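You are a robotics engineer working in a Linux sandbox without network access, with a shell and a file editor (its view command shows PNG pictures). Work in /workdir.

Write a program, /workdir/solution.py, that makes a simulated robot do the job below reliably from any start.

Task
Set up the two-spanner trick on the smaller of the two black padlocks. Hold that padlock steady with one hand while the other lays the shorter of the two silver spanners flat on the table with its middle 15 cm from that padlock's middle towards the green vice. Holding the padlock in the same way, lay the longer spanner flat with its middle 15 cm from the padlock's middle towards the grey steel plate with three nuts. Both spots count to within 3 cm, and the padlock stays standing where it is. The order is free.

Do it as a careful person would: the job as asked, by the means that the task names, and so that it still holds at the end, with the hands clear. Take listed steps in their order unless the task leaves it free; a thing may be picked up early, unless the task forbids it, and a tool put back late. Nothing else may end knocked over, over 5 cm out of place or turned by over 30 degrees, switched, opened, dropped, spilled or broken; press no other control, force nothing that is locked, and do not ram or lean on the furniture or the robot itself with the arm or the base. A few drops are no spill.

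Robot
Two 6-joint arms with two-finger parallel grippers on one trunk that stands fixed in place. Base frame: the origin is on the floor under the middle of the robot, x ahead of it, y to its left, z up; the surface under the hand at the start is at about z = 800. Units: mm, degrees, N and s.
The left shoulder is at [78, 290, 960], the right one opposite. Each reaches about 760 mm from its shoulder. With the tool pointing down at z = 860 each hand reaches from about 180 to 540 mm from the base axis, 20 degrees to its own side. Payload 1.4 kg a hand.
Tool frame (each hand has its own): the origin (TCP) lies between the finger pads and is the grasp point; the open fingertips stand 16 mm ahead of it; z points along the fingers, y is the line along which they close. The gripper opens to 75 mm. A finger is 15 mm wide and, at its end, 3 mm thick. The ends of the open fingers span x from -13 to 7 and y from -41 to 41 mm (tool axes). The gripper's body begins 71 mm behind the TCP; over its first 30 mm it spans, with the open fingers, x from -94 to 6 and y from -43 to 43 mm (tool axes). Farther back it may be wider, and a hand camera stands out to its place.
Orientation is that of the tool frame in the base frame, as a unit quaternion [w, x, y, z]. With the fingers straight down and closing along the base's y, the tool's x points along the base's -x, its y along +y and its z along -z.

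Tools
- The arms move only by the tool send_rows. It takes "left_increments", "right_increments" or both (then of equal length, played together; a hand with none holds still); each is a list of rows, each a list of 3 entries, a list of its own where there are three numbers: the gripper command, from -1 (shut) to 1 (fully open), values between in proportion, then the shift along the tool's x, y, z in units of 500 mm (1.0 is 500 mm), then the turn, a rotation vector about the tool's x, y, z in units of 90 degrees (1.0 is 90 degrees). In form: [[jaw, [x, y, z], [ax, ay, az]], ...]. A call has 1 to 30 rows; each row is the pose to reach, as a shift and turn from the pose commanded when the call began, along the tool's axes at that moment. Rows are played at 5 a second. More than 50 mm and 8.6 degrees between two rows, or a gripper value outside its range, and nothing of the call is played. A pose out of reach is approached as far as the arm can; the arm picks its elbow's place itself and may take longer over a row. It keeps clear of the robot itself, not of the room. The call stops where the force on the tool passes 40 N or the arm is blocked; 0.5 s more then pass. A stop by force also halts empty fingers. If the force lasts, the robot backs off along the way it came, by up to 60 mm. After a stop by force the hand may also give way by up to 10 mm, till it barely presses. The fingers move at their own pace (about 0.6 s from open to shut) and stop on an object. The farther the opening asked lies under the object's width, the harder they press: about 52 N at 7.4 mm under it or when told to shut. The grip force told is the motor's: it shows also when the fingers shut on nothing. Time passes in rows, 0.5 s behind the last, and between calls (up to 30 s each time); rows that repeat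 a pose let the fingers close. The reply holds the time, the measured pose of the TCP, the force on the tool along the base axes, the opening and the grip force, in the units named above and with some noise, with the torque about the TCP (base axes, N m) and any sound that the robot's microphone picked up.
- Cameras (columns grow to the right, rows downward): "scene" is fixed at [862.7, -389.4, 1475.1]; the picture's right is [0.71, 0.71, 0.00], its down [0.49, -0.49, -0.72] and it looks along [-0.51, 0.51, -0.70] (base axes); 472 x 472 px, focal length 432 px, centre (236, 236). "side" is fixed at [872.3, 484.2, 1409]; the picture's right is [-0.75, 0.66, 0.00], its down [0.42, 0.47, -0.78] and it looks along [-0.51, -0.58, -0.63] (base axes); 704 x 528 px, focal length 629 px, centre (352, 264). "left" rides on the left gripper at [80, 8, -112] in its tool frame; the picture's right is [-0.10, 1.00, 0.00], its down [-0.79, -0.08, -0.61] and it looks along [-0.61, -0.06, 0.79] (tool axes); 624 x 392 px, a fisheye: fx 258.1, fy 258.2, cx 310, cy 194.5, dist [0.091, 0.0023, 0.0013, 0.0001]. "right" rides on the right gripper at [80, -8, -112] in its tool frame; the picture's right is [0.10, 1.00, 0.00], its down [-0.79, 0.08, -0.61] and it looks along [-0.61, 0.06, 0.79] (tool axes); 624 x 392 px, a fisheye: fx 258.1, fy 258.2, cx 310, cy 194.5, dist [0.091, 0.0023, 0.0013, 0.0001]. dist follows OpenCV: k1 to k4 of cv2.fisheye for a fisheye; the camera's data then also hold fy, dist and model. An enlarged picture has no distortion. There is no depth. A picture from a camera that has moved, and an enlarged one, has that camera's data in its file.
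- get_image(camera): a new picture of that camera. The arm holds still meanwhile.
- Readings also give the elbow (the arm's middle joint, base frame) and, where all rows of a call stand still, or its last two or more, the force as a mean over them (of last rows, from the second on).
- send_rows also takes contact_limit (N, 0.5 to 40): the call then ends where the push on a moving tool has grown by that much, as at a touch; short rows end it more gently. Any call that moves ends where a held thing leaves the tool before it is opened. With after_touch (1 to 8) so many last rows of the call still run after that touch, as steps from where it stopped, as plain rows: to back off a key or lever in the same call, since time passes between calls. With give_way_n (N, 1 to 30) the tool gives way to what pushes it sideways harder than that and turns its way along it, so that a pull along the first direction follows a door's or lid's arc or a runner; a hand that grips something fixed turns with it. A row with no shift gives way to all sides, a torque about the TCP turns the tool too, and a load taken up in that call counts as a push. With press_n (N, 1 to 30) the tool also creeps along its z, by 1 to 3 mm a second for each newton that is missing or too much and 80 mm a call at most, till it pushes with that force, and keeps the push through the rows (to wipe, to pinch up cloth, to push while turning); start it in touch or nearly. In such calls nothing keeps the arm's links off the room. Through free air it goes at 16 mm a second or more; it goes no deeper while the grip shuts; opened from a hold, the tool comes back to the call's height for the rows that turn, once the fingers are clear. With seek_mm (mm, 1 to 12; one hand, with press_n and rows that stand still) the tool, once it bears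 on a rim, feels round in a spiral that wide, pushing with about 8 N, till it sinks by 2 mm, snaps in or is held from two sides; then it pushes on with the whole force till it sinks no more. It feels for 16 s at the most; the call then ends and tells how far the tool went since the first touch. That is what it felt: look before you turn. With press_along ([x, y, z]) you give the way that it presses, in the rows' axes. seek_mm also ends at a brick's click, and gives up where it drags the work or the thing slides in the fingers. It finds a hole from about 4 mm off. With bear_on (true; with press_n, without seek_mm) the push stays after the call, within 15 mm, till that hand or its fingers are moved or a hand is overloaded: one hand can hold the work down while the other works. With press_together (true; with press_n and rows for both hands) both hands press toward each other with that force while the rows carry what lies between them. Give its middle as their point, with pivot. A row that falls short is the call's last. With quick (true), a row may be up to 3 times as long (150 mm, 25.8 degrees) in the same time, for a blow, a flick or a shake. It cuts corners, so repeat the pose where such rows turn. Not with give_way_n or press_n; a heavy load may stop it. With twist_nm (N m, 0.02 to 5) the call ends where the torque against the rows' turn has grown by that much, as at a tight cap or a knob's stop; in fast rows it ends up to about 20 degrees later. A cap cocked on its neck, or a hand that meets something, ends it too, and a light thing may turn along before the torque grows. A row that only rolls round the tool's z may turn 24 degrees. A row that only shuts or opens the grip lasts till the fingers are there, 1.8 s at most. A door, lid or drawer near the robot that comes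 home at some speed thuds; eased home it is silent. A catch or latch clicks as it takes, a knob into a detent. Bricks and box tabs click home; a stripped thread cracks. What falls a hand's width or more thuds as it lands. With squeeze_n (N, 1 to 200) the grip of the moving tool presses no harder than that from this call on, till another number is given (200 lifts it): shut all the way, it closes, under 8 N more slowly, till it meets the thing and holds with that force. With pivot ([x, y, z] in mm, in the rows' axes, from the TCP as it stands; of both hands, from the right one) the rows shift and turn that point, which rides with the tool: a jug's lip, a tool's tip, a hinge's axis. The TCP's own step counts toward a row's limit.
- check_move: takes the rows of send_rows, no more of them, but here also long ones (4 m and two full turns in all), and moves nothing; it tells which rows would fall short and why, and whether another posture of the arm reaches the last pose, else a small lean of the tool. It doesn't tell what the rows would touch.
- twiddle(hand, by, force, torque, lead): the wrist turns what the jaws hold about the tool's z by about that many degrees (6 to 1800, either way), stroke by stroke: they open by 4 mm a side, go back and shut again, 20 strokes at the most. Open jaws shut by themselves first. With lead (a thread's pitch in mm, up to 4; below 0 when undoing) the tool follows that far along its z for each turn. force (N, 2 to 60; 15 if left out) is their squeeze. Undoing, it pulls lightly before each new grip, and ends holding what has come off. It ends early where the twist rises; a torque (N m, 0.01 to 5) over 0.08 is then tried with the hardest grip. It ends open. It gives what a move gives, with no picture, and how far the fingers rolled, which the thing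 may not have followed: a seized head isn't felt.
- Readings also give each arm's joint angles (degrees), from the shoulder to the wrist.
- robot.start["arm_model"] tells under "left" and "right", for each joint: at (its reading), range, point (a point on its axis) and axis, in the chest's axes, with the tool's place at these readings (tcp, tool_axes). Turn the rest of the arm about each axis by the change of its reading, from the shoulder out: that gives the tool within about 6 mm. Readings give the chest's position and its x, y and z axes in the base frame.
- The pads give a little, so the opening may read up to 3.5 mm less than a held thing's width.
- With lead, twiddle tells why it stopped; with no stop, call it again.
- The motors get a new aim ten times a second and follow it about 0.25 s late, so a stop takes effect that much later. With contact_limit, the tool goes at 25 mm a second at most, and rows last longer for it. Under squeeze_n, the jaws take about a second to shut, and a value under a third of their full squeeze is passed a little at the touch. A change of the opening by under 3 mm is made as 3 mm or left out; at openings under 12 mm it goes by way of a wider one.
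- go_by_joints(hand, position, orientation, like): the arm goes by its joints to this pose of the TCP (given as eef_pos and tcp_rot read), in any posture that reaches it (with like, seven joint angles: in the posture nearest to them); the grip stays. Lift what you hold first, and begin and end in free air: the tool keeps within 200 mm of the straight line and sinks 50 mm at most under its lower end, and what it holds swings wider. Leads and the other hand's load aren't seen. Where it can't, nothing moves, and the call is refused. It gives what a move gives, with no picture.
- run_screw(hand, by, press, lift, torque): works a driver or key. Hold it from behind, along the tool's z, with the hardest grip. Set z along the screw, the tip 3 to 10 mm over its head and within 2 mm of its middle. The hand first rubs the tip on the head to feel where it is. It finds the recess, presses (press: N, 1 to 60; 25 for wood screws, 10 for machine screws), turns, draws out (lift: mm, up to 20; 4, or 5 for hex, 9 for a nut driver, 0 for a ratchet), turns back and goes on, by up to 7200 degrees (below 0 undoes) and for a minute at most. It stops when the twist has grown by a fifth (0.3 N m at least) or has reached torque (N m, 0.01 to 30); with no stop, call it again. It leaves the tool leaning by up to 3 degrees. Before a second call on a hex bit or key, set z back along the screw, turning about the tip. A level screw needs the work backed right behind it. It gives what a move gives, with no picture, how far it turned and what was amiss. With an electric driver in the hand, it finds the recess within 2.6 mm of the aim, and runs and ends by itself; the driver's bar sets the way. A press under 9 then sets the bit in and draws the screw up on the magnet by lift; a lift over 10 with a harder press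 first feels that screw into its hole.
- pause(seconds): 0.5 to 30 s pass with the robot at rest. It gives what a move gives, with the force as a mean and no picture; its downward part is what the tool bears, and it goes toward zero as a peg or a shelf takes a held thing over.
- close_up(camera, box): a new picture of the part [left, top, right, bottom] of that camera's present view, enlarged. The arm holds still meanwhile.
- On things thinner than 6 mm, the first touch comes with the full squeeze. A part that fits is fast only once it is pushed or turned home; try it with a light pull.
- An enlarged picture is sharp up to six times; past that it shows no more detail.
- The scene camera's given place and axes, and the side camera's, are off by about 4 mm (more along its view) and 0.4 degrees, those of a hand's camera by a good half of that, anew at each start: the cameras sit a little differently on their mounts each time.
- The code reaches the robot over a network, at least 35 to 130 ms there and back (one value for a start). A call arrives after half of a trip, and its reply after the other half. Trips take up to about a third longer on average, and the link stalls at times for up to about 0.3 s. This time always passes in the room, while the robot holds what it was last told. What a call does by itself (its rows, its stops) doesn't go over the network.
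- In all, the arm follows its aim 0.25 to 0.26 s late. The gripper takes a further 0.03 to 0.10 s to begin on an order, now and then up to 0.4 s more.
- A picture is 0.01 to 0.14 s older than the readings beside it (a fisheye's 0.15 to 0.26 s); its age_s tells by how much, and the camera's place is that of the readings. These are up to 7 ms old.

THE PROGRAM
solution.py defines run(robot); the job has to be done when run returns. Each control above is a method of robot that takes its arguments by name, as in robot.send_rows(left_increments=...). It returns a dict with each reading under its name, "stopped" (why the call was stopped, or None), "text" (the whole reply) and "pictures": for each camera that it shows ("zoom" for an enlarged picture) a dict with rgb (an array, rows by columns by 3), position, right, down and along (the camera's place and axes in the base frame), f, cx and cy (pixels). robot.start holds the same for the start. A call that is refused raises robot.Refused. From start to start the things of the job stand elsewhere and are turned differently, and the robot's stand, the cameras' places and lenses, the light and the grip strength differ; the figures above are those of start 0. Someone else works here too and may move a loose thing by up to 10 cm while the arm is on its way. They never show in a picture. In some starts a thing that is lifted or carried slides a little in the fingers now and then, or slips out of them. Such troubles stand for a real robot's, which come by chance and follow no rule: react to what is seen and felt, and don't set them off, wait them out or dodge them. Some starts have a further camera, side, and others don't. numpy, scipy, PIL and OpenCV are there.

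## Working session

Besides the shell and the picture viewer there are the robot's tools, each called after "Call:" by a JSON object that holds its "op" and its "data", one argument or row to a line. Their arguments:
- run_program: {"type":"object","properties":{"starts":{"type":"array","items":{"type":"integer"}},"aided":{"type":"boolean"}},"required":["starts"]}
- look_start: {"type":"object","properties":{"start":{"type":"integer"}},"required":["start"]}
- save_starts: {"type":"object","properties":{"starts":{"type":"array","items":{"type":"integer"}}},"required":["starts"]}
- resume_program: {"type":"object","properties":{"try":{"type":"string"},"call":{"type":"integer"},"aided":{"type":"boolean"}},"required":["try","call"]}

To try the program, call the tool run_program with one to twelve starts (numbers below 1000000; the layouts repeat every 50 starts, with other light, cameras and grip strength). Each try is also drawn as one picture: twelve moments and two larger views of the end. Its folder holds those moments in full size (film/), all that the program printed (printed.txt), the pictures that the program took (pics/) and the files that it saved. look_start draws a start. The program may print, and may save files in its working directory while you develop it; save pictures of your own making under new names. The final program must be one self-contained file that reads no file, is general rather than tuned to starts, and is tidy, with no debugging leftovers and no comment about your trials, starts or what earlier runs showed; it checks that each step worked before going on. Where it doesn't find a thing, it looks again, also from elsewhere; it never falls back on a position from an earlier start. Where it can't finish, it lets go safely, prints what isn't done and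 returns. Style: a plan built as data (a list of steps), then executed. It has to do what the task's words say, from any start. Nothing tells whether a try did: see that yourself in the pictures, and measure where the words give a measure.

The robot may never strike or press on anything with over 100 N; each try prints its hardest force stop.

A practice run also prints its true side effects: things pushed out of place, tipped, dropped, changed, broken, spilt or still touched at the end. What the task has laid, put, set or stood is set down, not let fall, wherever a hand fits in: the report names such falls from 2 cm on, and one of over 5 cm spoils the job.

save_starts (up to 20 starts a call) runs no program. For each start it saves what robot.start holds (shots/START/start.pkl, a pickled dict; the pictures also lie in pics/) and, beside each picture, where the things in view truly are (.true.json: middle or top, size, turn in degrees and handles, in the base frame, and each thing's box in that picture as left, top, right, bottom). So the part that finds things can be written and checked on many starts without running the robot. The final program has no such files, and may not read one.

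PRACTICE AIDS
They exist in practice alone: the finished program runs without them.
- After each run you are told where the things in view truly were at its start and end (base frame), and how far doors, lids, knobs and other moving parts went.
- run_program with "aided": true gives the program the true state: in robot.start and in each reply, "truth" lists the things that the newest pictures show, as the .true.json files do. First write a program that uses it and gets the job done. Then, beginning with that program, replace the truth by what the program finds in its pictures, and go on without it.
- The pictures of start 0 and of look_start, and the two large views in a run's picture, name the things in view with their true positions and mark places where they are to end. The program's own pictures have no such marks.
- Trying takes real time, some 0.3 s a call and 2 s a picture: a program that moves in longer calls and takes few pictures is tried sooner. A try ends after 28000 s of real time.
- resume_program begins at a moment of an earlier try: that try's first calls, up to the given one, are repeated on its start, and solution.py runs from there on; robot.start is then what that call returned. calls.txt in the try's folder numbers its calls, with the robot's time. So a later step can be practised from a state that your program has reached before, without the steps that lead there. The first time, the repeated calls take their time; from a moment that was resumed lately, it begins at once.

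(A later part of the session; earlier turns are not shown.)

```bash
cd /workdir/dev; ls; wc -l p*.py; cat p0_head.py p1_view.py
```

```text
a.txt
a0.txt
a1.txt
a2.txt
all.txt
b.txt
bak1
bak2
bak3
build.py
chk.py
cl_105.png
cl_107.png
cl_134.png
cl_200.png
cl_201.png
cl_203.png
cl_204.png
cl_209.png
cl_210.png
cl_211.png
cl_213.png
cl_214.png
cl_240.png
cl_243.png
common.py
fingertips_old.py
geo.jpg
lib0.py
m_scene0.jpg
m_scene1.jpg
m_side0.jpg
m_side1.jpg
mkset.py
o.jpg
o2.jpg
p0_head.py
p1_view.py
p2_find.py
p3_arm.py
p4_plan.py
p5_hand.py
p6_job.py
p_view.py
pad_set.pkl
reg.txt
replay.py
rp1.txt
rp2.txt
sets.py
sights
sol.py
sol_old.py
span_set.pkl
t_a.py
t_b2.py
t_b3.py
t_black.py
t_black2.py
t_black3.py
t_clut.py
t_clut2.py
t_clut3.py
t_clut4.py
t_crop.py
t_find.py
t_fit.py
t_geo.py
t_kin.py
t_l.py
t_loc.py
t_loc2.py
t_loc3.py
t_ov.py
t_ovp.py
t_pad.py
t_pad2.py
t_pics.py
t_plan.py
t_plat.py
t_plat2.py
t_reg.py
t_seq.py
t_sp.py
t_spots.py
t_stat.py
t_steel.py
t_steel2.py
t_steel3.py
t_sv.py
t_sv2.py
t_tips.py
t_v2.py
t_vice.py
t_vis.py
t_vis2.py
views
x_dbg.py
x_exp1.py
x_exp2.py
x_log.py
   97 p0_head.py
  216 p1_view.py
  260 p2_find.py
  124 p3_arm.py
  166 p4_plan.py
  109 p5_hand.py
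  336 p6_job.py
  154 p_view.py
 1462 total
"""Lays two spanners beside a padlock, which the other hand holds steady each time.

Units are mm, degrees and N. All places are those of the scene camera's picture of the table.
The arms' readings are some degrees off, so a hand finds its true place by matching the wood's
grain in its own camera to that picture.
"""
from collections import Counter
from contextlib import suppress
from dataclasses import dataclass, replace
from itertools import combinations, product

import cv2
import numpy as np
from scipy import ndimage, optimize
from scipy.spatial import distance
from scipy.spatial.transform import Rotation

TABLE_Z = 800.0


class Setback(Exception):
    """A step didn't work out."""


class Mishap(Setback):
    """A spanner was missed, lost or mislaid. The other hand may keep its hold while it is fetched anew."""


def turn(vector):
    """Rotation matrix of a rotation vector."""
    return Rotation.from_rotvec(np.radians(vector)).as_matrix()


def turn_of(matrix):
    """Rotation vector of a rotation matrix."""
    return np.degrees(Rotation.from_matrix(matrix).as_rotvec())


def about(axis, angle):
    """Rotation matrices about x, y or z (0, 1, 2) for an array of angles."""
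    angle = np.radians(angle)
    i, j = (axis + 1) % 3, (axis + 2) % 3
    matrix = np.zeros(np.shape(angle) + (3, 3))
    matrix[..., axis, axis] = 1
    matrix[..., i, i] = matrix[..., j, j] = np.cos(angle)
    matrix[..., j, i] = np.sin(angle)
    matrix[..., i, j] = -np.sin(angle)
    return matrix


def heading(angle):
    return np.stack([np.cos(np.radians(angle)), np.sin(np.radians(angle))], -1)


def wrap(angle, period=180.0):
    return (angle + period / 2) % period - period / 2


def norm(vector):
    return np.linalg.norm(vector, axis=-1)


def ramp(value, low, high):
    return np.clip((value - low) / (high - low), 0, 1)


def on_table(xy, height=0.0):
    xy = np.asarray(xy, float)
    return np.concatenate([xy, np.full(xy.shape[:-1] + (1,), TABLE_Z + height)], -1)


def mesh(*lines):
    return np.stack(np.meshgrid(*lines, indexing="ij"), -1)


@dataclass
class Thing:
    """A box on the table, or `rise` over it: its middle, the direction of its long side and its size."""
    xy: np.ndarray
    yaw: float
    length: float
    width: float
    height: float
    match: float = 1.0
    rise: float = 0.0

    def place(self, local):
        """Base coordinates of points given along and across the thing and above the table."""
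        return np.asarray(local, float) @ about(2, self.yaw).T + on_table(self.xy, self.rise)

    def grid(self, along, across, height):
        return self.place(mesh(along, across, [height])[:, :, 0])

    def distance(self, points):
        local = (points - on_table(self.xy, self.height / 2)) @ about(2, self.yaw)
        beyond = np.abs(local) - np.array([self.length, self.width, self.height]) / 2
        return norm(np.maximum(beyond, 0)) + np.minimum(beyond.max(-1), 0)
# Pictures and the map of the table

MAP_X, MAP_Y, MAP_MM = (100.0, 1150.0), (-1000.0, 900.0), 1.5
GRAIN_SCALES = (5.0, 2.5, 1.3)
GOOD_MATCH, FAIR_MATCH = 0.65, 0.46


def opened(mask, size):
    return cv2.morphologyEx(mask.astype(np.uint8), cv2.MORPH_OPEN, np.ones((size, size), np.uint8))


def closed(mask, size):
    return cv2.morphologyEx(mask.astype(np.uint8), cv2.MORPH_CLOSE, np.ones((size, size), np.uint8))


def rim_of(mask, size):
    return cv2.dilate(mask.astype(np.uint8), np.ones((size, size), np.uint8)) > mask


class View:
    """A picture with its camera's place (`at`) and axes (columns: right, down, along)."""

    def __init__(self, picture, camera="scene"):
        self.camera = camera
        self.rgb = np.ascontiguousarray(picture["rgb"][..., :3], np.uint8)
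        self.at = np.array(picture["position"], float)
        u, _, vt = np.linalg.svd(np.array([picture[k] for k in ("right", "down", "along")], float).T)
        self.axes = self.given_axes = u @ vt
        self.focal = np.array([picture["f"], picture.get("fy", picture["f"])], float)
        self.centre = np.array([picture["cx"], picture["cy"]], float) - 0.5
        self.lens = [*picture["dist"][::-1], 1] if picture.get("model") == "fisheye" else None
        self.placed = camera == "scene"
        self.clear = np.ones(self.rgb.shape[:2], np.float32)
        self.red, self.green, self.blue = cv2.split(cv2.GaussianBlur(self.rgb.astype(np.float32), (0, 0), 0.6))
        self.orange = self.red - self.blue
        woody = (self.red > 40) & (self.orange > 0.35 * self.red) & (self.red > 0.9 * self.green)
        woody &= self.green > self.blue
        self.wood_red = np.percentile(self.red[woody], 60) if woody.any() else 255.0
        self.wood_orange = np.median(self.orange[woody]) if woody.any() else 160.0
        self.woody = woody.astype(np.float32)
        self.wood = self.woody * closed(woody & (self.red > 0.55 * self.wood_red), 9)

    def project(self, points):
        """Pixels of points; far outside the picture for those that the lens doesn't cover."""
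        q = (np.asarray(points, float) - self.at) @ self.axes
        if self.lens is None:
            scale, seen = 1 / np.maximum(q[..., 2], 1e-3), q[..., 2] > 1
        else:
            radius = np.hypot(q[..., 0], q[..., 1]) + 1e-9
            angle = np.arctan2(radius, q[..., 2])
            scale, seen = angle * np.polyval(self.lens, angle ** 2) / radius, angle < 1.08
        return np.where(seen[..., None], q[..., :2] * scale[..., None] * self.focal + self.centre, -1e4)

    def ray(self, pixel):
        q = (np.asarray(pixel, float) - self.centre) / self.focal
        radius = np.linalg.norm(q) + 1e-9
        angle = np.arctan(radius)
        if self.lens is not None:
            for _ in range(10):
                angle = radius / np.polyval(self.lens, angle ** 2)
        return self.axes @ np.append(q / radius * np.sin(angle), np.cos(angle))

    def spot(self, pixel, height):
        """Where a pixel's ray passes this high over the table."""
        ray = self.ray(pixel)
        return (self.at + ray * (TABLE_Z + height - self.at[2]) / min(ray[2], -1e-3))[:2]

    def sample(self, image, points):
        """Values of an image of this view at a two-dimensional array of points; 0 outside it."""
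        uv = self.project(points).astype(np.float32)
        return cv2.remap(image, uv[..., 0], uv[..., 1], cv2.INTER_LINEAR)

    def enlarged(self, picture):
        """The view of an enlarged picture that this camera took from the same place."""
        zoom = View(picture, self.camera)
        zoom.at, zoom.axes = self.at, self.axes @ self.given_axes.T @ zoom.axes
        pixels = mesh(*map(np.arange, zoom.clear.shape))[..., ::-1]
        rays = np.dstack([(pixels - zoom.centre) / zoom.focal, zoom.clear]) @ zoom.axes.T
        zoom.clear = np.floor(self.sample(self.clear, self.at + 100 * rays) + 0.5)
        return zoom

    def hide(self, corners, rim):
        """Marks what a convex body covers in the picture, and a rim round it, as not seen."""
        corners = np.asarray(corners, float)
        uv = self.project(np.concatenate([np.linspace(a, b, 8) for a, b in combinations(corners, 2)]))
        uv = uv[uv[:, 0] > -5000]
        if len(uv) > 2:
            outline = cv2.convexHull(uv.round().astype(np.int32))
            cv2.fillConvexPoly(self.clear, outline, 0)
            cv2.polylines(self.clear, [outline], True, 0, 2 * rim + 1)

    def hide_balls(self, balls):
        for (u, v), ball in zip(self.project(balls[:, :3]), balls):
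            radius = (1.3 * ball[3] + 5) * self.focal[0] / norm(ball[:3] - self.at)
            cv2.circle(self.clear, (int(u), int(v)), int(radius) + 2, 0, -1)


def table_grid(pitch, height=0.0):
    return on_table(mesh(np.arange(*MAP_X, pitch), np.arange(*MAP_Y, pitch)), height)


def blur(image, sigma):
    if sigma <= 5:
        return cv2.GaussianBlur(image, (0, 0), sigma)
    small = cv2.resize(image, None, fx=3 / sigma, fy=3 / sigma, interpolation=cv2.INTER_AREA)
    return cv2.resize(cv2.GaussianBlur(small, (0, 0), 3), image.shape[::-1], interpolation=cv2.INTER_LINEAR)


def grain(view, points):
    """The wood's pattern at a grid of table points, from coarse to fine, and where it is seen."""
    wood = cv2.erode(view.wood * view.clear, np.ones((5, 5), np.uint8), borderValue=0)
    seen = (view.sample(wood, points) > 0.99).astype(np.float32)
    light = view.sample(np.log(view.green + 0.5 * (view.red + view.blue) + 20), points)

    def mean(image, sigma):
        return blur(image * seen, sigma / MAP_MM) / (blur(seen, sigma / MAP_MM) + 1e-4)

    layers = []
    for scale in GRAIN_SCALES:
        band = mean(light, scale) - mean(light, 3 * scale)
        layers.append(np.clip(band / np.sqrt(mean(band ** 2, 50) + 2e-5), -4, 4) * seen)
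    return layers, seen


class TableMap:
    """The table top seen from above, in which a camera can find its own place."""

    def __init__(self, view):
        self.points = table_grid(MAP_MM)
        self.layers, self.seen = grain(view, self.points)

    def add(self, view):
        """Fills gaps from a view whose place is known."""
        layers, seen = grain(view, self.points)
        sharp = norm(self.points - view.at) ** 2 / (view.at[2] - TABLE_Z) < 4.5 * view.focal[0]
        new = (seen > self.seen) & sharp
        for mine, theirs in zip(self.layers + [self.seen], layers + [seen]):
            mine[new] = theirs[new]

    @staticmethod
    def read(image, x, y):
        col, row = (y - MAP_Y[0]) / MAP_MM, (x - MAP_X[0]) / MAP_MM
        return cv2.remap(image, col.astype(np.float32), row.astype(np.float32), cv2.INTER_LINEAR)

    def locate(self, view, pivot, doubt):
        """Corrects the view's place by the grain, trying shifts and turns about `pivot` of some
        `doubt` degrees. Tells whether it found a place that matches well, or much better than all others."""
        height = view.at[2] - TABLE_Z
        near = norm(self.points[..., :2] - view.at[:2]) < max(3.0 * height, 260)
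        if height < 5 or not near.any():
            return False
        part = ndimage.find_objects(near.astype(np.uint8))[0]
        layers, seen = grain(view, self.points[part])
        use = (seen > 0) & near[part] & (blur(self.seen, 15)[part] > 0.3)
        if use.sum() < 2000:
            return False
        rays = self.points[part][use] - view.at
        chance = norm(rays) ** -1.5
        random = np.random.default_rng(0)
        pick = random.choice(len(rays), 8000, p=chance / chance.sum())
        rays, values = rays[pick].astype(np.float32), [layer[use][pick] for layer in layers]
        steps = np.array([0.05] * 3 + [0.3] * 3)
        prior = np.diag([1 / 6.0] * 3 + [1 / 10.0] * 3) ** 2 / 100

        def placed(errors):
            turns = turn(errors[:, :3])
            return pivot + turns @ (view.at - pivot) + errors[:, 3:], turns

        def look(image, errors, count):
            at, turns = (a.astype(np.float32) for a in placed(errors))
            x, y, z = np.moveaxis(turns @ rays[:count].T, 1, 0)
            reach = (TABLE_Z - at[:, 2:]) / np.minimum(z, -1e-3)
            return self.read(image, at[:, :1] + reach * x, at[:, 1:2] + reach * y)

        def match(level, errors, count):
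            got, own = look(self.layers[level], errors, count), values[level][:count]
            return got @ own / np.sqrt((got ** 2).sum(1) * (own @ own) + 1e-6)

        def refine(error, level, count):
            for _ in range(15):
                got = look(self.layers[level], error + np.vstack([0 * steps, np.diag(steps), -np.diag(steps)]), count)
                miss = values[level][:count] - got[0]
                weight = (look(self.seen, error[None], count)[0] > 0.99) / np.sqrt(1 + (miss / 1.5) ** 2)
                slope = (got[1:7] - got[7:]).T / (2 * steps) * weight[:, None]
                pull = slope.T @ (miss * weight) - count * prior @ error
                step = np.linalg.solve(slope.T @ slope + count * prior, pull)
                error = error + 1.3 * step
                if np.all(np.abs(step) < 0.1 * steps):
                    break
            return error

        found = np.zeros((0, 6))
        for attempt, wider in enumerate((1, 1, 1.5, 1.5, 2, 2)):
            trials = wider * random.normal(0, [doubt, doubt, doubt, 6, 6, 5], (3000, 6))
            score = np.concatenate([match(0, batch, 1000) for batch in np.split(trials, 10)])
            seeds = [np.zeros(6), *trials[np.argsort(-score)[:7]]]
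            found = np.vstack([found, *(refine(refine(seed, 0, 1500), 1, 2000) for seed in seeds)])
            score = match(1, found, 8000)
            best = refine(refine(found[np.argmax(score)], 1, 8000), 2, 8000)[None]
            overlap = (look(self.seen, best, 8000) > 0.99).mean()
            quality = match(1, best, 8000)[0] / np.sqrt(max(overlap, 0.3))
            rival = score[norm((found - best) / steps) > 50].max(initial=0) / score.max()
            if quality > GOOD_MATCH or (attempt > 1 and quality > FAIR_MATCH and rival < 0.8):
                at, turns = placed(best)
                view.at, view.axes = at[0], turns[0] @ view.axes
                return True
        return False


def box_round(xy, height):
    """The smallest box round some places; its match is the share of it that they fill."""
    middle, (length, width), yaw = cv2.minAreaRect(xy.astype(np.float32))
    if width > length:
        length, width, yaw = width, length, yaw + 90
    fill = len(xy) * MAP_MM ** 2 / ((length + MAP_MM) * (width + MAP_MM))
    return Thing(np.array(middle), wrap(yaw), length, width, height, fill)
```

```bash
cd /workdir/dev; cat p2_find.py
```

```text
# Finding the things

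SPANNER_TOP = 6.0
PADLOCK_SIZE = np.array([38.0, 15.0, 33.0])
PADLOCK_TOP = 57.0
SHACKLE_RADIUS = 13.5


def best_fit(score, start, steps):
    """The parameters near `start` with the highest score."""
    start, steps = np.asarray(start, float), np.asarray(steps, float)
    simplex = np.vstack([np.zeros(len(start)), np.eye(len(start))])
    found = optimize.minimize(lambda x: -score(start + x * steps), simplex[0], method="Nelder-Mead",
                              options=dict(initial_simplex=simplex, xatol=0.03, fatol=np.inf))
    return start + found.x * steps


def greyness(view):
    return ramp((view.blue + 4) / (view.red + 8), 0.32, 0.72).astype(np.float32)


def steel(view, points, pitch):
    """How much greyer than their surroundings the points of a grid are, and where that can be told:
    broad pale patches are glare or lie off the table."""
    pale = view.sample(np.clip((view.blue + 4) / (view.red + 8), 0, 1) * view.clear, points)
    seen = view.sample(view.clear, points) > 0.99
    usual = cv2.medianBlur((255 * pale).astype(np.uint8), 2 * int(36 / pitch) + 1) / 255
    broad = ndimage.grey_opening(np.where(seen, pale, 1), round(30 / pitch))
    around = np.clip(np.minimum(usual, broad + 0.12), min(np.median(pale[seen]), 0.3) if seen.any() else 0, 0.9)
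    plain = seen & ((around < 0.55) | (pale < 0.45))
    return ramp((pale - around) / (1 - around), 0.15, 0.6).astype(np.float32), plain


def spanner_shape(offsets, yaw, length):
    """How far places lie outside a double open-ended spanner, and how far along it (-1 to 1)."""
    along = offsets @ heading(yaw) / length
    u, v = np.abs(along), np.abs(offsets @ heading(yaw + 90)) / length
    handle = np.maximum(v - 0.039, u - 0.36)
    head = np.maximum(np.hypot(u - 0.409, v) - 0.091, 0.044 - np.hypot(np.minimum(u - 0.42, 0), v))
    return np.minimum(handle, head) * length, 2 * along


def fit_spanner(view, guess, measure=False):
    """The spanner near a guess; the match is NaN where too little of that place can be made out.
    With `measure` its length is fitted too, for which both heads have to be in sight."""
    points = guess.grid(np.arange(-135, 135, 1.2), np.arange(-45, 45, 1.2), SPANNER_TOP)
    grey, plain = steel(view, points, 1.2)
    grey, xy = grey[plain], points[plain][:, :2]

    def shape(x):
        return spanner_shape(xy - x[:2], x[2], x[3] if measure else guess.length)

    def score(x):
        return (2 * grey - 1) @ ramp(shape(x)[0], 1.5, -1.5)

    size = 4 if measure else 3
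    seeds = [np.array([*guess.place([ahead, aside, 0])[:2], guess.yaw, guess.length + more])
             for ahead, aside, more in product(range(-16, 17, 4), (-7, 0, 7), (-16, 0, 16) if measure else (0,))]
    x = best_fit(score, max(seeds, key=score)[:size], [3, 3, 2, 6][:size])
    length = x[3] if measure else guess.length
    outside, along = shape(x)
    heads = [along > 0.66, along < -0.66] if measure else [abs(along) > 0.66]
    matches = []
    for zone, least in zip([abs(along) < 0.6, *heads], (250, 170, 170)):
        inner, outer = zone & (outside < -1), zone & (outside > 3) & (outside < 9)
        enough = inner.sum() > least * (length / 176) ** 2 and outer.any()
        matches.append(grey[inner].mean() - grey[outer].mean() if enough else np.nan)
    return Thing(x[:2], wrap(x[2]), length, 0.2 * length, 8.0, np.min(matches))


def find_spanners(view):
    """All spanners that lie in full sight."""
    points = table_grid(3.0, SPANNER_TOP)
    grey, plain = steel(view, points, 3.0)
    grey = (2 * grey - 1) * plain
    offsets = mesh(*[np.arange(-114, 115, 3.0)] * 2)
    yaws = np.arange(-90, 90, 6.0)
    scores = []
    for yaw in yaws:
        outside, along = spanner_shape(offsets, yaw, 190.0)
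        inner, outer = (outside < 0) & (abs(along) < 0.8), (outside > 5) & (outside < 14) & (abs(along) < 0.8)
        scores.append(cv2.filter2D(grey, -1, (inner / inner.sum() - outer / outer.sum()).astype(np.float32)))
    score, turned = np.max(scores, 0), yaws[np.argmax(scores, 0)]
    peaks = (score == ndimage.maximum_filter(score, 13)) & (score > 0.7)
    found = []
    for row, col in np.argwhere(peaks)[np.argsort(-score[peaks])][:8]:
        if all(other.distance(points[row, col]) > 5 for other in found):
            fit = fit_spanner(view, Thing(points[row, col, :2], turned[row, col], 190.0, 38.0, 8.0), measure=True)
            if fit.match > 0.55 and 150 < fit.length < 235:
                found.append(fit)
    return found


def blackness(view, light=1.0):
    red, orange = view.red / view.wood_red / light, view.orange / view.wood_orange / light
    return np.min([ramp(red, 0.66, 0.42), ramp(orange, 0.8, 0.5), ramp(view.orange, -30, -12)], 0)


def light_round(view, outline, reach):
    """For each pixel, the share of the usual light that falls on the nearby wood outside an outline."""
    red = view.red / view.wood_red
    wood = (view.woody * ramp(red, 0.32, 0.45)).astype(np.float32)
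    cv2.fillConvexPoly(wood, outline.round().astype(np.int32), 0)
    return np.clip((blur(red * wood, reach) + 1e-3) / (blur(wood, reach) + 1e-3), 0.4, 1)


def padlock_outline(count):
    """Points round the padlock's body as seen from above: a lens with blunt ends."""
    angle = np.linspace(0, 2 * np.pi, count, endpoint=False)
    u = np.sign(np.cos(angle)) * np.abs(np.cos(angle)) ** 0.35
    v = np.sign(np.sin(angle)) * np.abs(np.sin(angle)) ** 0.35 * (1 - 0.3 * u ** 2)
    return np.stack([u, v], -1) * PADLOCK_SIZE[:2] / 2


def shackle_line(count):
    """Points along the middle of the padlock's shackle."""
    angle = np.linspace(-40, 220, count)
    bend = heading(np.clip(angle, 0, 180)) * SHACKLE_RADIUS
    leg = np.radians(np.abs(angle - np.clip(angle, 0, 180))) * SHACKLE_RADIUS
    return np.stack([bend[:, 0], 0 * angle, 41 + bend[:, 1] - leg], -1)


def fit_padlock(view, guess, *free):
    """The standing black padlock near a guess. Its xy is fitted, and what `free` names of its yaw,
    length and rise. The match is 0 where too little of it is in sight."""
    body = np.array([(*point, z) for point in padlock_outline(36) for z in (0, PADLOCK_SIZE[2])])
    middle = guess.place([0, 0, 16])
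    per_mm = view.focal[0] / norm(middle - view.at)
    skip = max(1, int(per_mm / 1.2))
    span = np.arange(-int(50 * per_mm), int(50 * per_mm), skip)
    pixels = mesh(span, span).reshape(-1, 2) + view.project(middle).astype(int)
    pixels = pixels[(pixels >= 0).all(1) & (pixels < view.clear.shape[::-1]).all(1)]
    pixels = pixels[view.clear[pixels[:, 1], pixels[:, 0]] > 0]
    dark = blackness(view)[pixels[:, 1], pixels[:, 0]]
    if dark.sum() < 20:
        return replace(guess, match=0.0)

    def padlock(x):
        return replace(guess, xy=x[:2], **dict(zip(free, x[2:])))

    def seen(x, local):
        return view.project(padlock(x).place(local * padlock(x).length / PADLOCK_SIZE[0])).astype(np.float32)

    def outline(x):
        return cv2.convexHull(seen(x, body))[:, 0]

    def outside(x):
        hull = outline(x)
        edges = np.roll(hull, -1, 0) - hull
        normals = np.stack([edges[:, 1], -edges[:, 0]], -1) / (norm(edges)[:, None] + 1e-9)
        return (pixels @ normals.T - (hull * normals).sum(1)).max(1) / per_mm

    def score(x):
        return weight @ ramp(outside(x), skip / per_mm, -skip / per_mm)

    weight = 2 * dark - 1
    turned = [replace(guess, yaw=guess.yaw + more) for more in range(0, 180 if "yaw" in free else 1, 20)]
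    x = max((np.array([*seed.xy, *(getattr(seed, name) for name in free)]) for seed in turned), key=score)
    steps = np.array([4, 4, *(10 if name == "yaw" else 4 for name in free)])
    for share in (1, 0.6, 0.3):
        x = best_fit(score, x, share * steps)
        black = blackness(view, light_round(view, outline(x), 5 * per_mm))[pixels[:, 1], pixels[:, 0]]
        unhidden = norm(pixels[:, None] - seen(x, shackle_line(16))).min(1) > 4.5 * per_mm
        weight = (2 * black - 1) * unhidden
    beyond, found = outside(x), padlock(x)
    inner, outer = unhidden & (beyond < -1), unhidden & (beyond > 1.5) & (beyond < 6)
    in_sight = (beyond < 0).sum() * skip ** 2 / (cv2.contourArea(outline(x)) + 1)
    match = dark[inner].mean() - black[outer].mean() if inner.any() and outer.any() and in_sight > 0.8 else 0.0
    scale = found.length / PADLOCK_SIZE[0]
    return replace(found, yaw=wrap(found.yaw), width=PADLOCK_SIZE[1] * scale, height=PADLOCK_TOP * scale, match=match)


def find_black_spots(view):
    """The places of all black things on the wood that are about as big as a padlock."""
    labels, count = ndimage.label(opened(blackness(view) * view.clear > 0.7, 3))
    found = []
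    for k in range(1, count + 1):
        pixels = np.argwhere(labels == k)[:, ::-1]
        xy = view.spot(pixels.mean(0), 16)
        area = len(pixels) * (norm(on_table(xy) - view.at) / view.focal[0]) ** 2
        around = on_table(xy + 42 * heading(np.arange(0, 360, 10.0)), 16)
        in_sight = len(pixels) > 30 and view.project(on_table(xy, 16)).min() > 0
        if in_sight and 200 < area < 3000 and view.sample(view.wood, around[None]).mean() > 0.5:
            found.append(xy)
    return found


def measure_padlock(view, xy):
    """The padlock at a black spot, if it is one."""
    fit = fit_padlock(view, Thing(xy, 0.0, *PADLOCK_SIZE), "yaw", "length")
    return fit if fit.match > 0.9 and 0.9 < fit.length / PADLOCK_SIZE[0] < 1.35 else None


def find_plate(view):
    """The grey oblong plate: flat, four-cornered and with three nuts along its middle."""
    points = table_grid(MAP_MM, 6.0)
    grey = view.sample(greyness(view) * view.clear, points) > 0.6
    labels, count = ndimage.label(opened(ndimage.binary_fill_holes(closed(grey, 5)), 21))
    found = []
    for k in range(1, count + 1):
        box = box_round(points[labels == k][:, :2], 30.0)
        if 220 < box.length < 310 and 60 < box.width < 115 and box.match > 0.8:
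            end, flank = box.length / 2 + 10, box.width / 2 + 10
            in_sight = view.sample(view.clear, box.grid(np.linspace(-end, end, 15), [-flank, flank], 6.0)).min() > 0.99
            strip = box.grid(np.linspace(-0.47, 0.47, 90) * box.length, np.arange(-12, 13, 2), 10.0)
            light = view.sample(view.green, strip)
            bumps = np.abs(light - np.median(light)).mean(1).reshape(9, 10).mean(1)
            if in_sight and bumps[[1, 4, 7]].mean() > 1.3 * bumps[[2, 3, 5, 6]].mean():
                found.append(box)
    return max(found, key=lambda box: box.match, default=None)


def find_vice(view):
    """The big green thing on the table, placed by the middle of its picture."""
    green = (view.green > 1.15 * view.red + 3) & (view.green > 1.02 * view.blue) & (view.green < 2.2 * view.blue)
    labels, count = ndimage.label(closed(opened(green * view.clear, 3), 9))
    if not count:
        return None
    blob = labels == 1 + np.argmax(np.bincount(labels.ravel())[1:])
    pixels = np.argwhere(blob)[:, ::-1]
    xy = view.spot(pixels.mean(0), 50)
    area = len(pixels) * (norm(on_table(xy, 50) - view.at) / view.focal[0]) ** 2
    rim = np.argwhere(rim_of(blob, 9))[::5, ::-1]
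    beside = np.array([view.at + 100 * view.ray(pixel) for pixel in rim])
    cut_off = np.any((rim == 0) | (rim + 1 == view.clear.shape[::-1]), 1)
    whole = (view.sample(view.clear, beside[None]) > 0.5).mean() - 4 * cut_off.mean()
    return Thing(xy, 0.0, 200.0, 200.0, 140.0, whole) if 8000 < area < 60000 else None


def find_clutter(views, known):
    """Boxes round whatever else stands on the table."""
    points = table_grid(MAP_MM)
    seen = np.any([view.sample(view.clear, points) > 0.99 for view in views], 0)
    bare = np.any([view.sample(view.woody * view.clear, points) > 0.5 for view in views], 0)
    lit = np.any([view.sample(view.wood * view.clear, points) > 0.5 for view in views], 0)
    near_edge = points[np.argmax(lit.sum(1) > 0.6 * np.maximum(seen.sum(1), 300)), 0, 0]
    labels, _ = ndimage.label(opened(seen & ~bare, 5))
    found = []
    for k, part in enumerate(ndimage.find_objects(labels), 1):
        part = tuple(slice(max(span.start - 8, 0), span.stop + 8) for span in part)
        blob = labels[part] == k
        box = box_round(points[part][blob][:, :2], 65.0)
        on_wood = box.xy[0] > near_edge + 25 and bare[part][rim_of(blob, 15)].mean() > 0.6
        if on_wood and 20 < box.length < 350 and all(thing.distance(points[part][blob]).min() > 3 for thing in known):
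            found.append(replace(box, length=box.length + 12, width=box.width + 12))
    return found


def find_fingertip(view, expected):
    """The pixel of a fingertip near the expected one, if it stands out against the wood."""
    u, v = expected.round().astype(int)
    orange = cv2.resize(view.orange[v - 16:v + 17, u - 16:u + 17], None, fx=4, fy=4, interpolation=cv2.INTER_CUBIC)
    labels, _ = ndimage.label(orange < 0.5 * np.median(orange[:24]))
    rows, cols = np.nonzero((labels > 0) & np.isin(labels, labels[-1]))
    if not len(rows) or not 16 < rows.min() < 100 or view.wood[v - 16:v - 10, u - 16:u + 17].mean() < 0.7:
        return None
    end = rows < rows.min() + 20
    if not 10 < end.sum() / 20 < 36 or np.ptp(cols[end]) > 44:
        return None
    return (np.array([cols[end].mean(), rows[end].mean()]) - 1.5) / 4 + (u - 16, v - 16)
```

```bash
cd /workdir/dev; cat p3_arm.py p4_plan.py
```

```text
# The arms' shape and reach. A pose is (x, y, z, yaw, tilt, lean): at 0, 0, 0 the fingers point down and
# close along y; tilt swings them forward, lean sideways. Bodies are sets of balls (x, y, z, radius).

SIDES = {"left": 1, "right": -1}
UPPER_ARM, FOREARM = 264.0, 252.2
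JOINT_RANGES = np.array([[-148, -88, 2, -88, 15, -118], [173, 118, 168, 88, 165, 118]])
PLATFORM = Thing(np.array([36.0, 0.0]), 90.0, 870.0, 270.0, 70.0)
OPEN = 75.0

FINGER = np.array([[2, 1, 11, 4], [0, 2, 0, 6], [-12, 2, -1, 5], [-1, 7, -18, 8], [-25, 4, -18, 9], [-5, 10, -38, 11],
                   [-40, 7, -38, 12], [-7, 13, -60, 14], [-45, 12, -60, 14], [-83, 12, -62, 14]], float)
PALM = np.array([*([x, y, -86, 21] for x in (-14, -44, -74) for y in (-25, 25)),
                 *([-44, 0, z, 31] for z in (-120, -155, -185)),
                 [25, 0, -122, 11], [55, 0, -122, 11], [87, 0, -122, 17]], float)


def axes_of(poses):
    return about(2, poses[..., 3]) @ about(0, poses[..., 5]) @ about(1, 180 - poses[..., 4])


def pose_of(place, axes):
    yaw, lean = np.degrees([np.arctan2(-axes[0, 1], axes[1, 1]), np.arcsin(axes[2, 1])])
    forward, _, up = axes[:, 2] @ about(2, yaw) @ about(0, lean)
    return np.array([*place, yaw, np.degrees(np.arctan2(forward, -up)), lean])


def arm_base(side):
    return np.array([60.0, 300.0 * side, 960.0])


def posture(side, place, axes):
    """Joint angles for a place and axes of the tool, the reach that is left over, and the arm's balls."""
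    wrist = place - axes @ np.array([44.0, 0, 166.3]) - arm_base(side)
    swing = np.degrees(np.arctan2(wrist[..., 1], wrist[..., 0]))
    m = about(2, -swing) @ axes
    pitch, splay = np.arctan2(-m[..., 2, 2], m[..., 0, 2]), np.arcsin(np.clip(m[..., 1, 2], -1, 1))
    roll = np.arctan2(m[..., 1, 0], m[..., 1, 1])
    # Places in the arm's upright plane are complex numbers: height + i * outward.
    joint5 = wrist[..., 2] + 1j * (norm(wrist[..., :2]) - 20)
    joint4 = joint5 - 74j * np.exp(1j * pitch)
    bend = np.arccos(np.clip((abs(joint4) ** 2 - UPPER_ARM ** 2 - FOREARM ** 2) / (2 * UPPER_ARM * FOREARM), -1, 1))
    upper = np.angle(joint4) - np.angle(UPPER_ARM + FOREARM * np.exp(1j * bend))
    crank = bend + np.arctan2(60, 245)
    angles = np.degrees([upper, crank, pitch - upper - crank + np.pi / 2, np.pi / 2 + side * splay, -side * roll])
    elbow = UPPER_ARM * np.exp(1j * upper)
    knuckle = elbow - 60j * np.exp(1j * (upper + crank))
    spots = np.stack([*np.linspace(0 * elbow, elbow, 5), *np.linspace(knuckle, joint4, 6), (joint4 + joint5) / 2,
                      joint5 + 40 * np.exp(1j * pitch), joint5 + 72 * np.exp(1j * pitch)], -1)
    across = heading(swing)[..., None, :] * (spots.imag + 20)[..., None]
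    centres = np.concatenate([across, spots.real[..., None]], -1) + arm_base(side)
    balls = np.concatenate([centres, np.full(spots.shape + (1,), 42.0)], -1)
    return np.stack([-side * swing, *angles], -1), UPPER_ARM + FOREARM - abs(joint4), balls


def gripper_balls(gap):
    finger = FINGER + [0, gap / 2, 0, 0]
    return np.vstack([finger, finger * [1, -1, 1, 1], PALM])


def gripper_corners(gap):
    """Corners of the fingers and of the gripper's body, as they hide things from the hand's camera."""
    finger = np.array([(7, 0, 16), (-3, 0, 16), (7, 3, 16), (-3, 3, 16), (7, 0, -70), (7, 26, -70), (7, 26, -57),
                       (-90, 0, -70), (-90, 20, -70)]) + [0, gap / 2, 0]
    body = [*product((7, -94), (-45, 45), (-60, -92)), *product([7], (-gap / 2 - 26, gap / 2 + 26), [-60]),
            *product([-15], (-25, 25), [-150])]
    return finger, finger * [1, -1, 1], np.array(body, float)


def spanner_balls(spanner):
    """Balls along a lying spanner's handle and round its heads."""
    heads = [end * np.array([0.41, 0]) + 0.085 * heading(angle) for end in (1, -1) for angle in range(0, 360, 60)]
    spots = np.vstack([heads, np.outer(np.linspace(-0.24, 0.24, 5), [1, 0])]) * spanner.length
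    return np.c_[spanner.place(np.c_[spots, np.full(len(spots), 4.0)]), np.full(len(spots), 4.0)]


def into_base(balls, poses):
    centres = balls[..., :3] @ np.swapaxes(axes_of(poses), -1, -2) + poses[..., None, :3]
    return np.concatenate([centres, np.broadcast_to(balls[..., 3:], centres.shape[:-1] + (1,))], -1)


def into_tool(balls, poses):
    centres = (balls[..., :3] - poses[..., None, :3]) @ axes_of(poses)
    return np.concatenate([centres, np.broadcast_to(balls[..., 3:], centres.shape[:-1] + (1,))], -1)


def tip_depth(poses, gap):
    """How far the lowest corner of the fingers lies under the TCP."""
    corners = np.array(list(product((-3, 7), (-gap / 2, gap / 2), [16])))
    return -(axes_of(poses)[..., 2, :] @ corners.T).min(-1)


def above(hand, poses, height):
    """Poses higher up and nearer to the shoulder, so that their place stays in reach and in sight."""
    outward = poses[..., :2] - arm_base(hand.side)[:2]
    raised = np.array(poses, float)
    raised[..., :2] -= (0.3 + 0.6 * ramp(poses[..., 4:5], 40, 65)) * height * outward / norm(outward)[..., None]
    raised[..., 2] += height
    return raised


class Room:
    """What a hand has to keep clear of: things on the table, and the other arm's balls."""

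    def __init__(self, hand, things, other_arm):
        self.hand, self.other_arm = hand, other_arm
        self.things = [*things, replace(PLATFORM, xy=PLATFORM.xy + hand.shift[:2])]

    def margins(self, poses, gap, load=None):
        """For each pose, the mm to spare in reach, at the joints' stops, and to the other arm, the
        things and the table. `load` holds the balls of a carried thing, in the tool's frame."""
        hand, axes, place = self.hand, axes_of(poses), poses[..., :3] - self.hand.shift
        angles, reach, _ = posture(hand.side, place, hand.slant.T @ axes)
        stops = np.minimum(angles - JOINT_RANGES[0], JOINT_RANGES[1] - angles).min(-1)
        balls = hand.balls(poses, gap)
        table = (balls[..., 2] - balls[..., 3])[..., 2 * len(FINGER):].min(-1) - TABLE_Z
        if load is not None:
            balls = np.concatenate([balls, into_base(load, poses)], -2)
        centres, radii = balls[..., :3].astype(np.float32), balls[..., 3]
        apart = distance.cdist(centres.reshape(-1, 3), self.other_arm[:, :3]) - self.other_arm[:, 3]
        arm = (apart.min(1).reshape(radii.shape) - radii).min(-1)
        low, high = centres.reshape(-1, 3).min(0)[:2], centres.reshape(-1, 3).max(0)[:2]
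        near = [thing for thing in self.things if norm(np.clip(thing.xy, low, high) - thing.xy) < thing.length + 60]
        things = np.min([(thing.distance(centres) - radii).min(-1) for thing in near], 0)
        return np.stack([reach - 1, 2 * (stops - 3), arm - 12, things - 2, table - 3], -1)
# Choosing grips and routes

HOVER = 70.0
CARRY = 16.0
PICK_GAP = 36.0
FLAT_LEAN = 72.0
FREE_BENDS = (60, 60, 40, 25, 10, 0, 25, 25, 0, 15, 0, 0)
LEVEL_BENDS = (60, 60, 0, 35, 0, 0, 30, 30, 0, 20, 0, 0)


def search(cost, middle, spread, count=240, rounds=8):
    """The cheapest parameters found by drawing ever closer round the best ones."""
    random = np.random.default_rng(0)
    best, spread = np.array(middle, float), np.array(spread, float)
    for _ in range(rounds):
        trials = np.vstack([best, random.normal(middle, spread, (count, len(best)))])
        elite = trials[np.argsort(cost(trials))[:count // 10]]
        best, middle, spread = elite[0], elite.mean(0), 0.7 * elite.std(0) + 0.3 * spread
    return best


def squares(*terms):
    return np.square(terms).sum(0)


def crowding(margins):
    """A cost that grows as margins shrink under 25 mm, and steeply under 0."""
    return (np.maximum(1 - margins / 25, 0) ** 2 + np.maximum(1 - margins / 4, 0) + 3 * (margins < 0)).sum(-1)


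def choose(hand, options, what):
    """Searches each option, a (judge, middle, spread), and returns the cheapest poses that keep all
    margins, with their cost. A judge gives the margins, own cost and poses of each set of parameters."""
    found = []
    for judge, middle, spread in options:
        def cost(trials):
            margins, extra, _ = judge(trials)
            return crowding(margins) + extra

        best = search(cost, middle, spread)[None]
        margins, _, (poses,) = judge(best)
        if margins.min() >= 0:
            found.append((cost(best)[0] + abs(poses[0, 3] - hand.pose()[3]) / 200, poses))
    if not found:
        raise Setback(f"there is no clear way to {what}")
    return min(found, key=lambda pair: pair[0])


def bite(poses, spots):
    """How far within a finger's outline the best of some spots lies."""
    x, _, z = np.moveaxis((spots - poses[..., None, :3]) @ axes_of(poses), -1, 0)
    return np.min([7 - x, 16 - z, (x - z + 19) / np.sqrt(2)], 0).max(-1)


def is_flat(pose):
    """Whether the hand lies on its side, as it does to bear on the padlock."""
    return abs(pose[5]) > 45


def plan_hold(room, padlock):
    """The cost and pose of a hold on the padlock. It is pinched across its ends or else its faces,
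    nearly square, as it would spin otherwise. Where that is out of reach, the shut fingers bear on
    its top with their flat side."""
    hand, bearing = room.hand, room.hand.bearing(padlock.xy)
    outline = padlock_outline(72) @ about(2, padlock.yaw)[:2, :2].T

    def margins(poses, gap, *limits):
        hovering = room.margins(above(hand, poses, HOVER), OPEN)[:, :3] + 4
        return np.c_[room.margins(poses, gap), hovering, np.transpose(limits)]

    def pinch(across, skew, reluctance):
        square = bearing + wrap(padlock.yaw + across - bearing)

        def judge(x):
            yaw, tilt, lean, ahead, height = x.T
            poses = np.c_[padlock.xy + ahead[:, None] * heading(yaw), TABLE_Z + height, x[:, :3]]
            widest = outline[np.argmax(heading(yaw + 90) @ outline.T, 1)]
            upward = np.outer(np.linspace(8, 29, 8), [0, 0, 1])
            edges = [on_table(padlock.xy + end * widest)[:, None] + upward for end in (1, -1)]
            limits = (4 * (np.minimum(*(bite(poses, edge) for edge in edges)) - 2),
                      3 * (height - tip_depth(poses, padlock.length) - 5), 4 * (skew - abs(yaw - square)))
            extra = squares((yaw - bearing) / 80, (yaw - square) / skew, (tilt - 25) / 60, lean / 5)
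            return margins(poses, OPEN, *limits), extra + reluctance, poses[:, None]

        return judge, [square, 35, 0, 0, 26], [skew / 2, 20, 3, 6, 7]

    def bear(side):
        def judge(x):
            yaw, lean, along = x.T
            poses = np.c_[np.zeros((len(x), 3)), yaw - 90 * side, 0 * yaw, side * lean]
            flat = np.c_[(along - 12) / 2, -side * (3 + (16 - along) * np.tan(np.radians(90 - FLAT_LEAN))), along]
            poses[:, :3] = on_table(padlock.xy, PADLOCK_TOP) - np.einsum("nij,nj->ni", axes_of(poses), flat)
            extra = squares((yaw - bearing) / 60, (lean - FLAT_LEAN) / 4, (along - 2) / 4)
            return margins(poses, 0, 5 * (8 - abs(lean - FLAT_LEAN)), 5 * (10 - along)), extra + 12, poses[:, None]

        return judge, [bearing, FLAT_LEAN, 2], [10, 3, 3]

    return choose(hand, [pinch(90, 18, 0), pinch(0, 10, 3), bear(1), bear(-1)], "hold the padlock")


def swung(poses, centre, spot, yaw):
    """Poses turned to `yaw` about an upright axis through `centre`, which is taken to `spot`."""
    lever = about(2, yaw - poses[..., 3])[..., :2, :2] @ (poses[..., :2] - centre)[..., None]
    return np.concatenate([spot + lever[..., 0], poses[..., 2:3], np.asarray(yaw)[..., None], poses[..., 4:]], -1)


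def lifted(poses, height=CARRY):
    return poses + [0, 0, height, 0, 0, 0]


def plan_grasp(pick_room, lay_room, spanner, spot):
    """The cost of a grip on the spanner's handle, and its poses for picking it up and for laying it
    on the spot. Both have the same tilt and lean, so that the spanner stays level."""
    hand = pick_room.hand
    bearing = hand.bearing(spot)

    def option(yaw):
        def judge(x):
            along, tilt, lean, last_yaw, aside = x[:, 0], x[:, 1], x[:, 2], x[:, 3], x[:, 4:]
            pick = np.c_[np.zeros((len(x), 3)), np.full(len(x), yaw), tilt, lean]
            pick[:, :2] = spanner.xy + along[:, None] * heading(yaw) - (axes_of(pick) @ [2, 0, 13])[:, :2]
            pick[:, 2] = TABLE_Z + tip_depth(pick, PICK_GAP)
            lay = swung(pick, spanner.xy, spot + aside, last_yaw)
            load = into_tool(spanner_balls(spanner), pick)
            margins = [np.min([room.margins(poses, PICK_GAP, load), room.margins(lifted(poses), PICK_GAP, load),
                               room.margins(above(hand, poses, HOVER), OPEN) + 4], 0)
                       for room, poses in ((pick_room, pick), (lay_room, lay))]
            limits = [0.22 * spanner.length - abs(along), 42 - tilt, tilt + 25,
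                      2 * (16 - abs(lean)), 4 * (8 - norm(aside))]
            extra = squares(along / 25, (tilt - 10) / 40, lean / 6, (last_yaw - yaw) / 150, norm(aside) / 5)
            return np.c_[margins[0], margins[1], 4 * np.transpose(limits)], extra, np.stack([pick, lay], 1)

        return judge, [0, 15, 0, bearing, 0, 0], [12, 15, 5, 40, 3, 3]

    first = hand.bearing(spanner.xy) + wrap(spanner.yaw - hand.bearing(spanner.xy))
    second = first - np.copysign(180, first - hand.bearing(spanner.xy))
    return choose(hand, [option(first), option(second)], "take and lay the spanner")


def plan_wait(room, start, lay, load):
    """Where a carried spanner can wait, short of its spot, for the other hand to hold the padlock."""
    poses = lifted(lay) + np.pad(50 * heading(np.arange(0, 360, 15.0)), ((0, 0), (0, 4)))
    return poses[np.argmin(crowding(room.margins(poses, PICK_GAP, load)) + norm(poses[:, :2] - start[:2]) / 200)]


def plan_route(room, start, goal, load=None):
    """Poses from start to goal, bent round what is in the way. With a load they stay level."""
    share = np.linspace(0, 1, 21)[:, None]
    gap = OPEN if load is None else 16.0
    allowed = np.minimum(room.margins(np.array([start, goal]), gap, load).min(0) - 1, 0)

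    def ways(bends):
        arch, wave = bends[:, None, :6].copy(), bends[:, None, 6:]
        arch[..., 2] = abs(arch[..., 2])
        return start + share * (goal - start) + np.sin(np.pi * share) * arch + np.sin(2 * np.pi * share) * wave

    def cost(bends):
        crowd = crowding(room.margins(ways(bends), gap, load) - allowed)
        return crowd.mean(1) + 0.3 * crowd.max(1) + (bends ** 2).sum(1) / 150 ** 2

    way = ways(np.zeros((1, 12)))[0]
    if room.margins(way, gap, load).min() < 15:
        way = ways(search(cost, np.zeros(12), FREE_BENDS if load is None else LEVEL_BENDS, 100, 6)[None])[0]
    if np.any(room.margins(way, gap, load) < allowed):
        raise Setback(f"the {room.hand.name} hand has no clear route")
    return way[1:]
```

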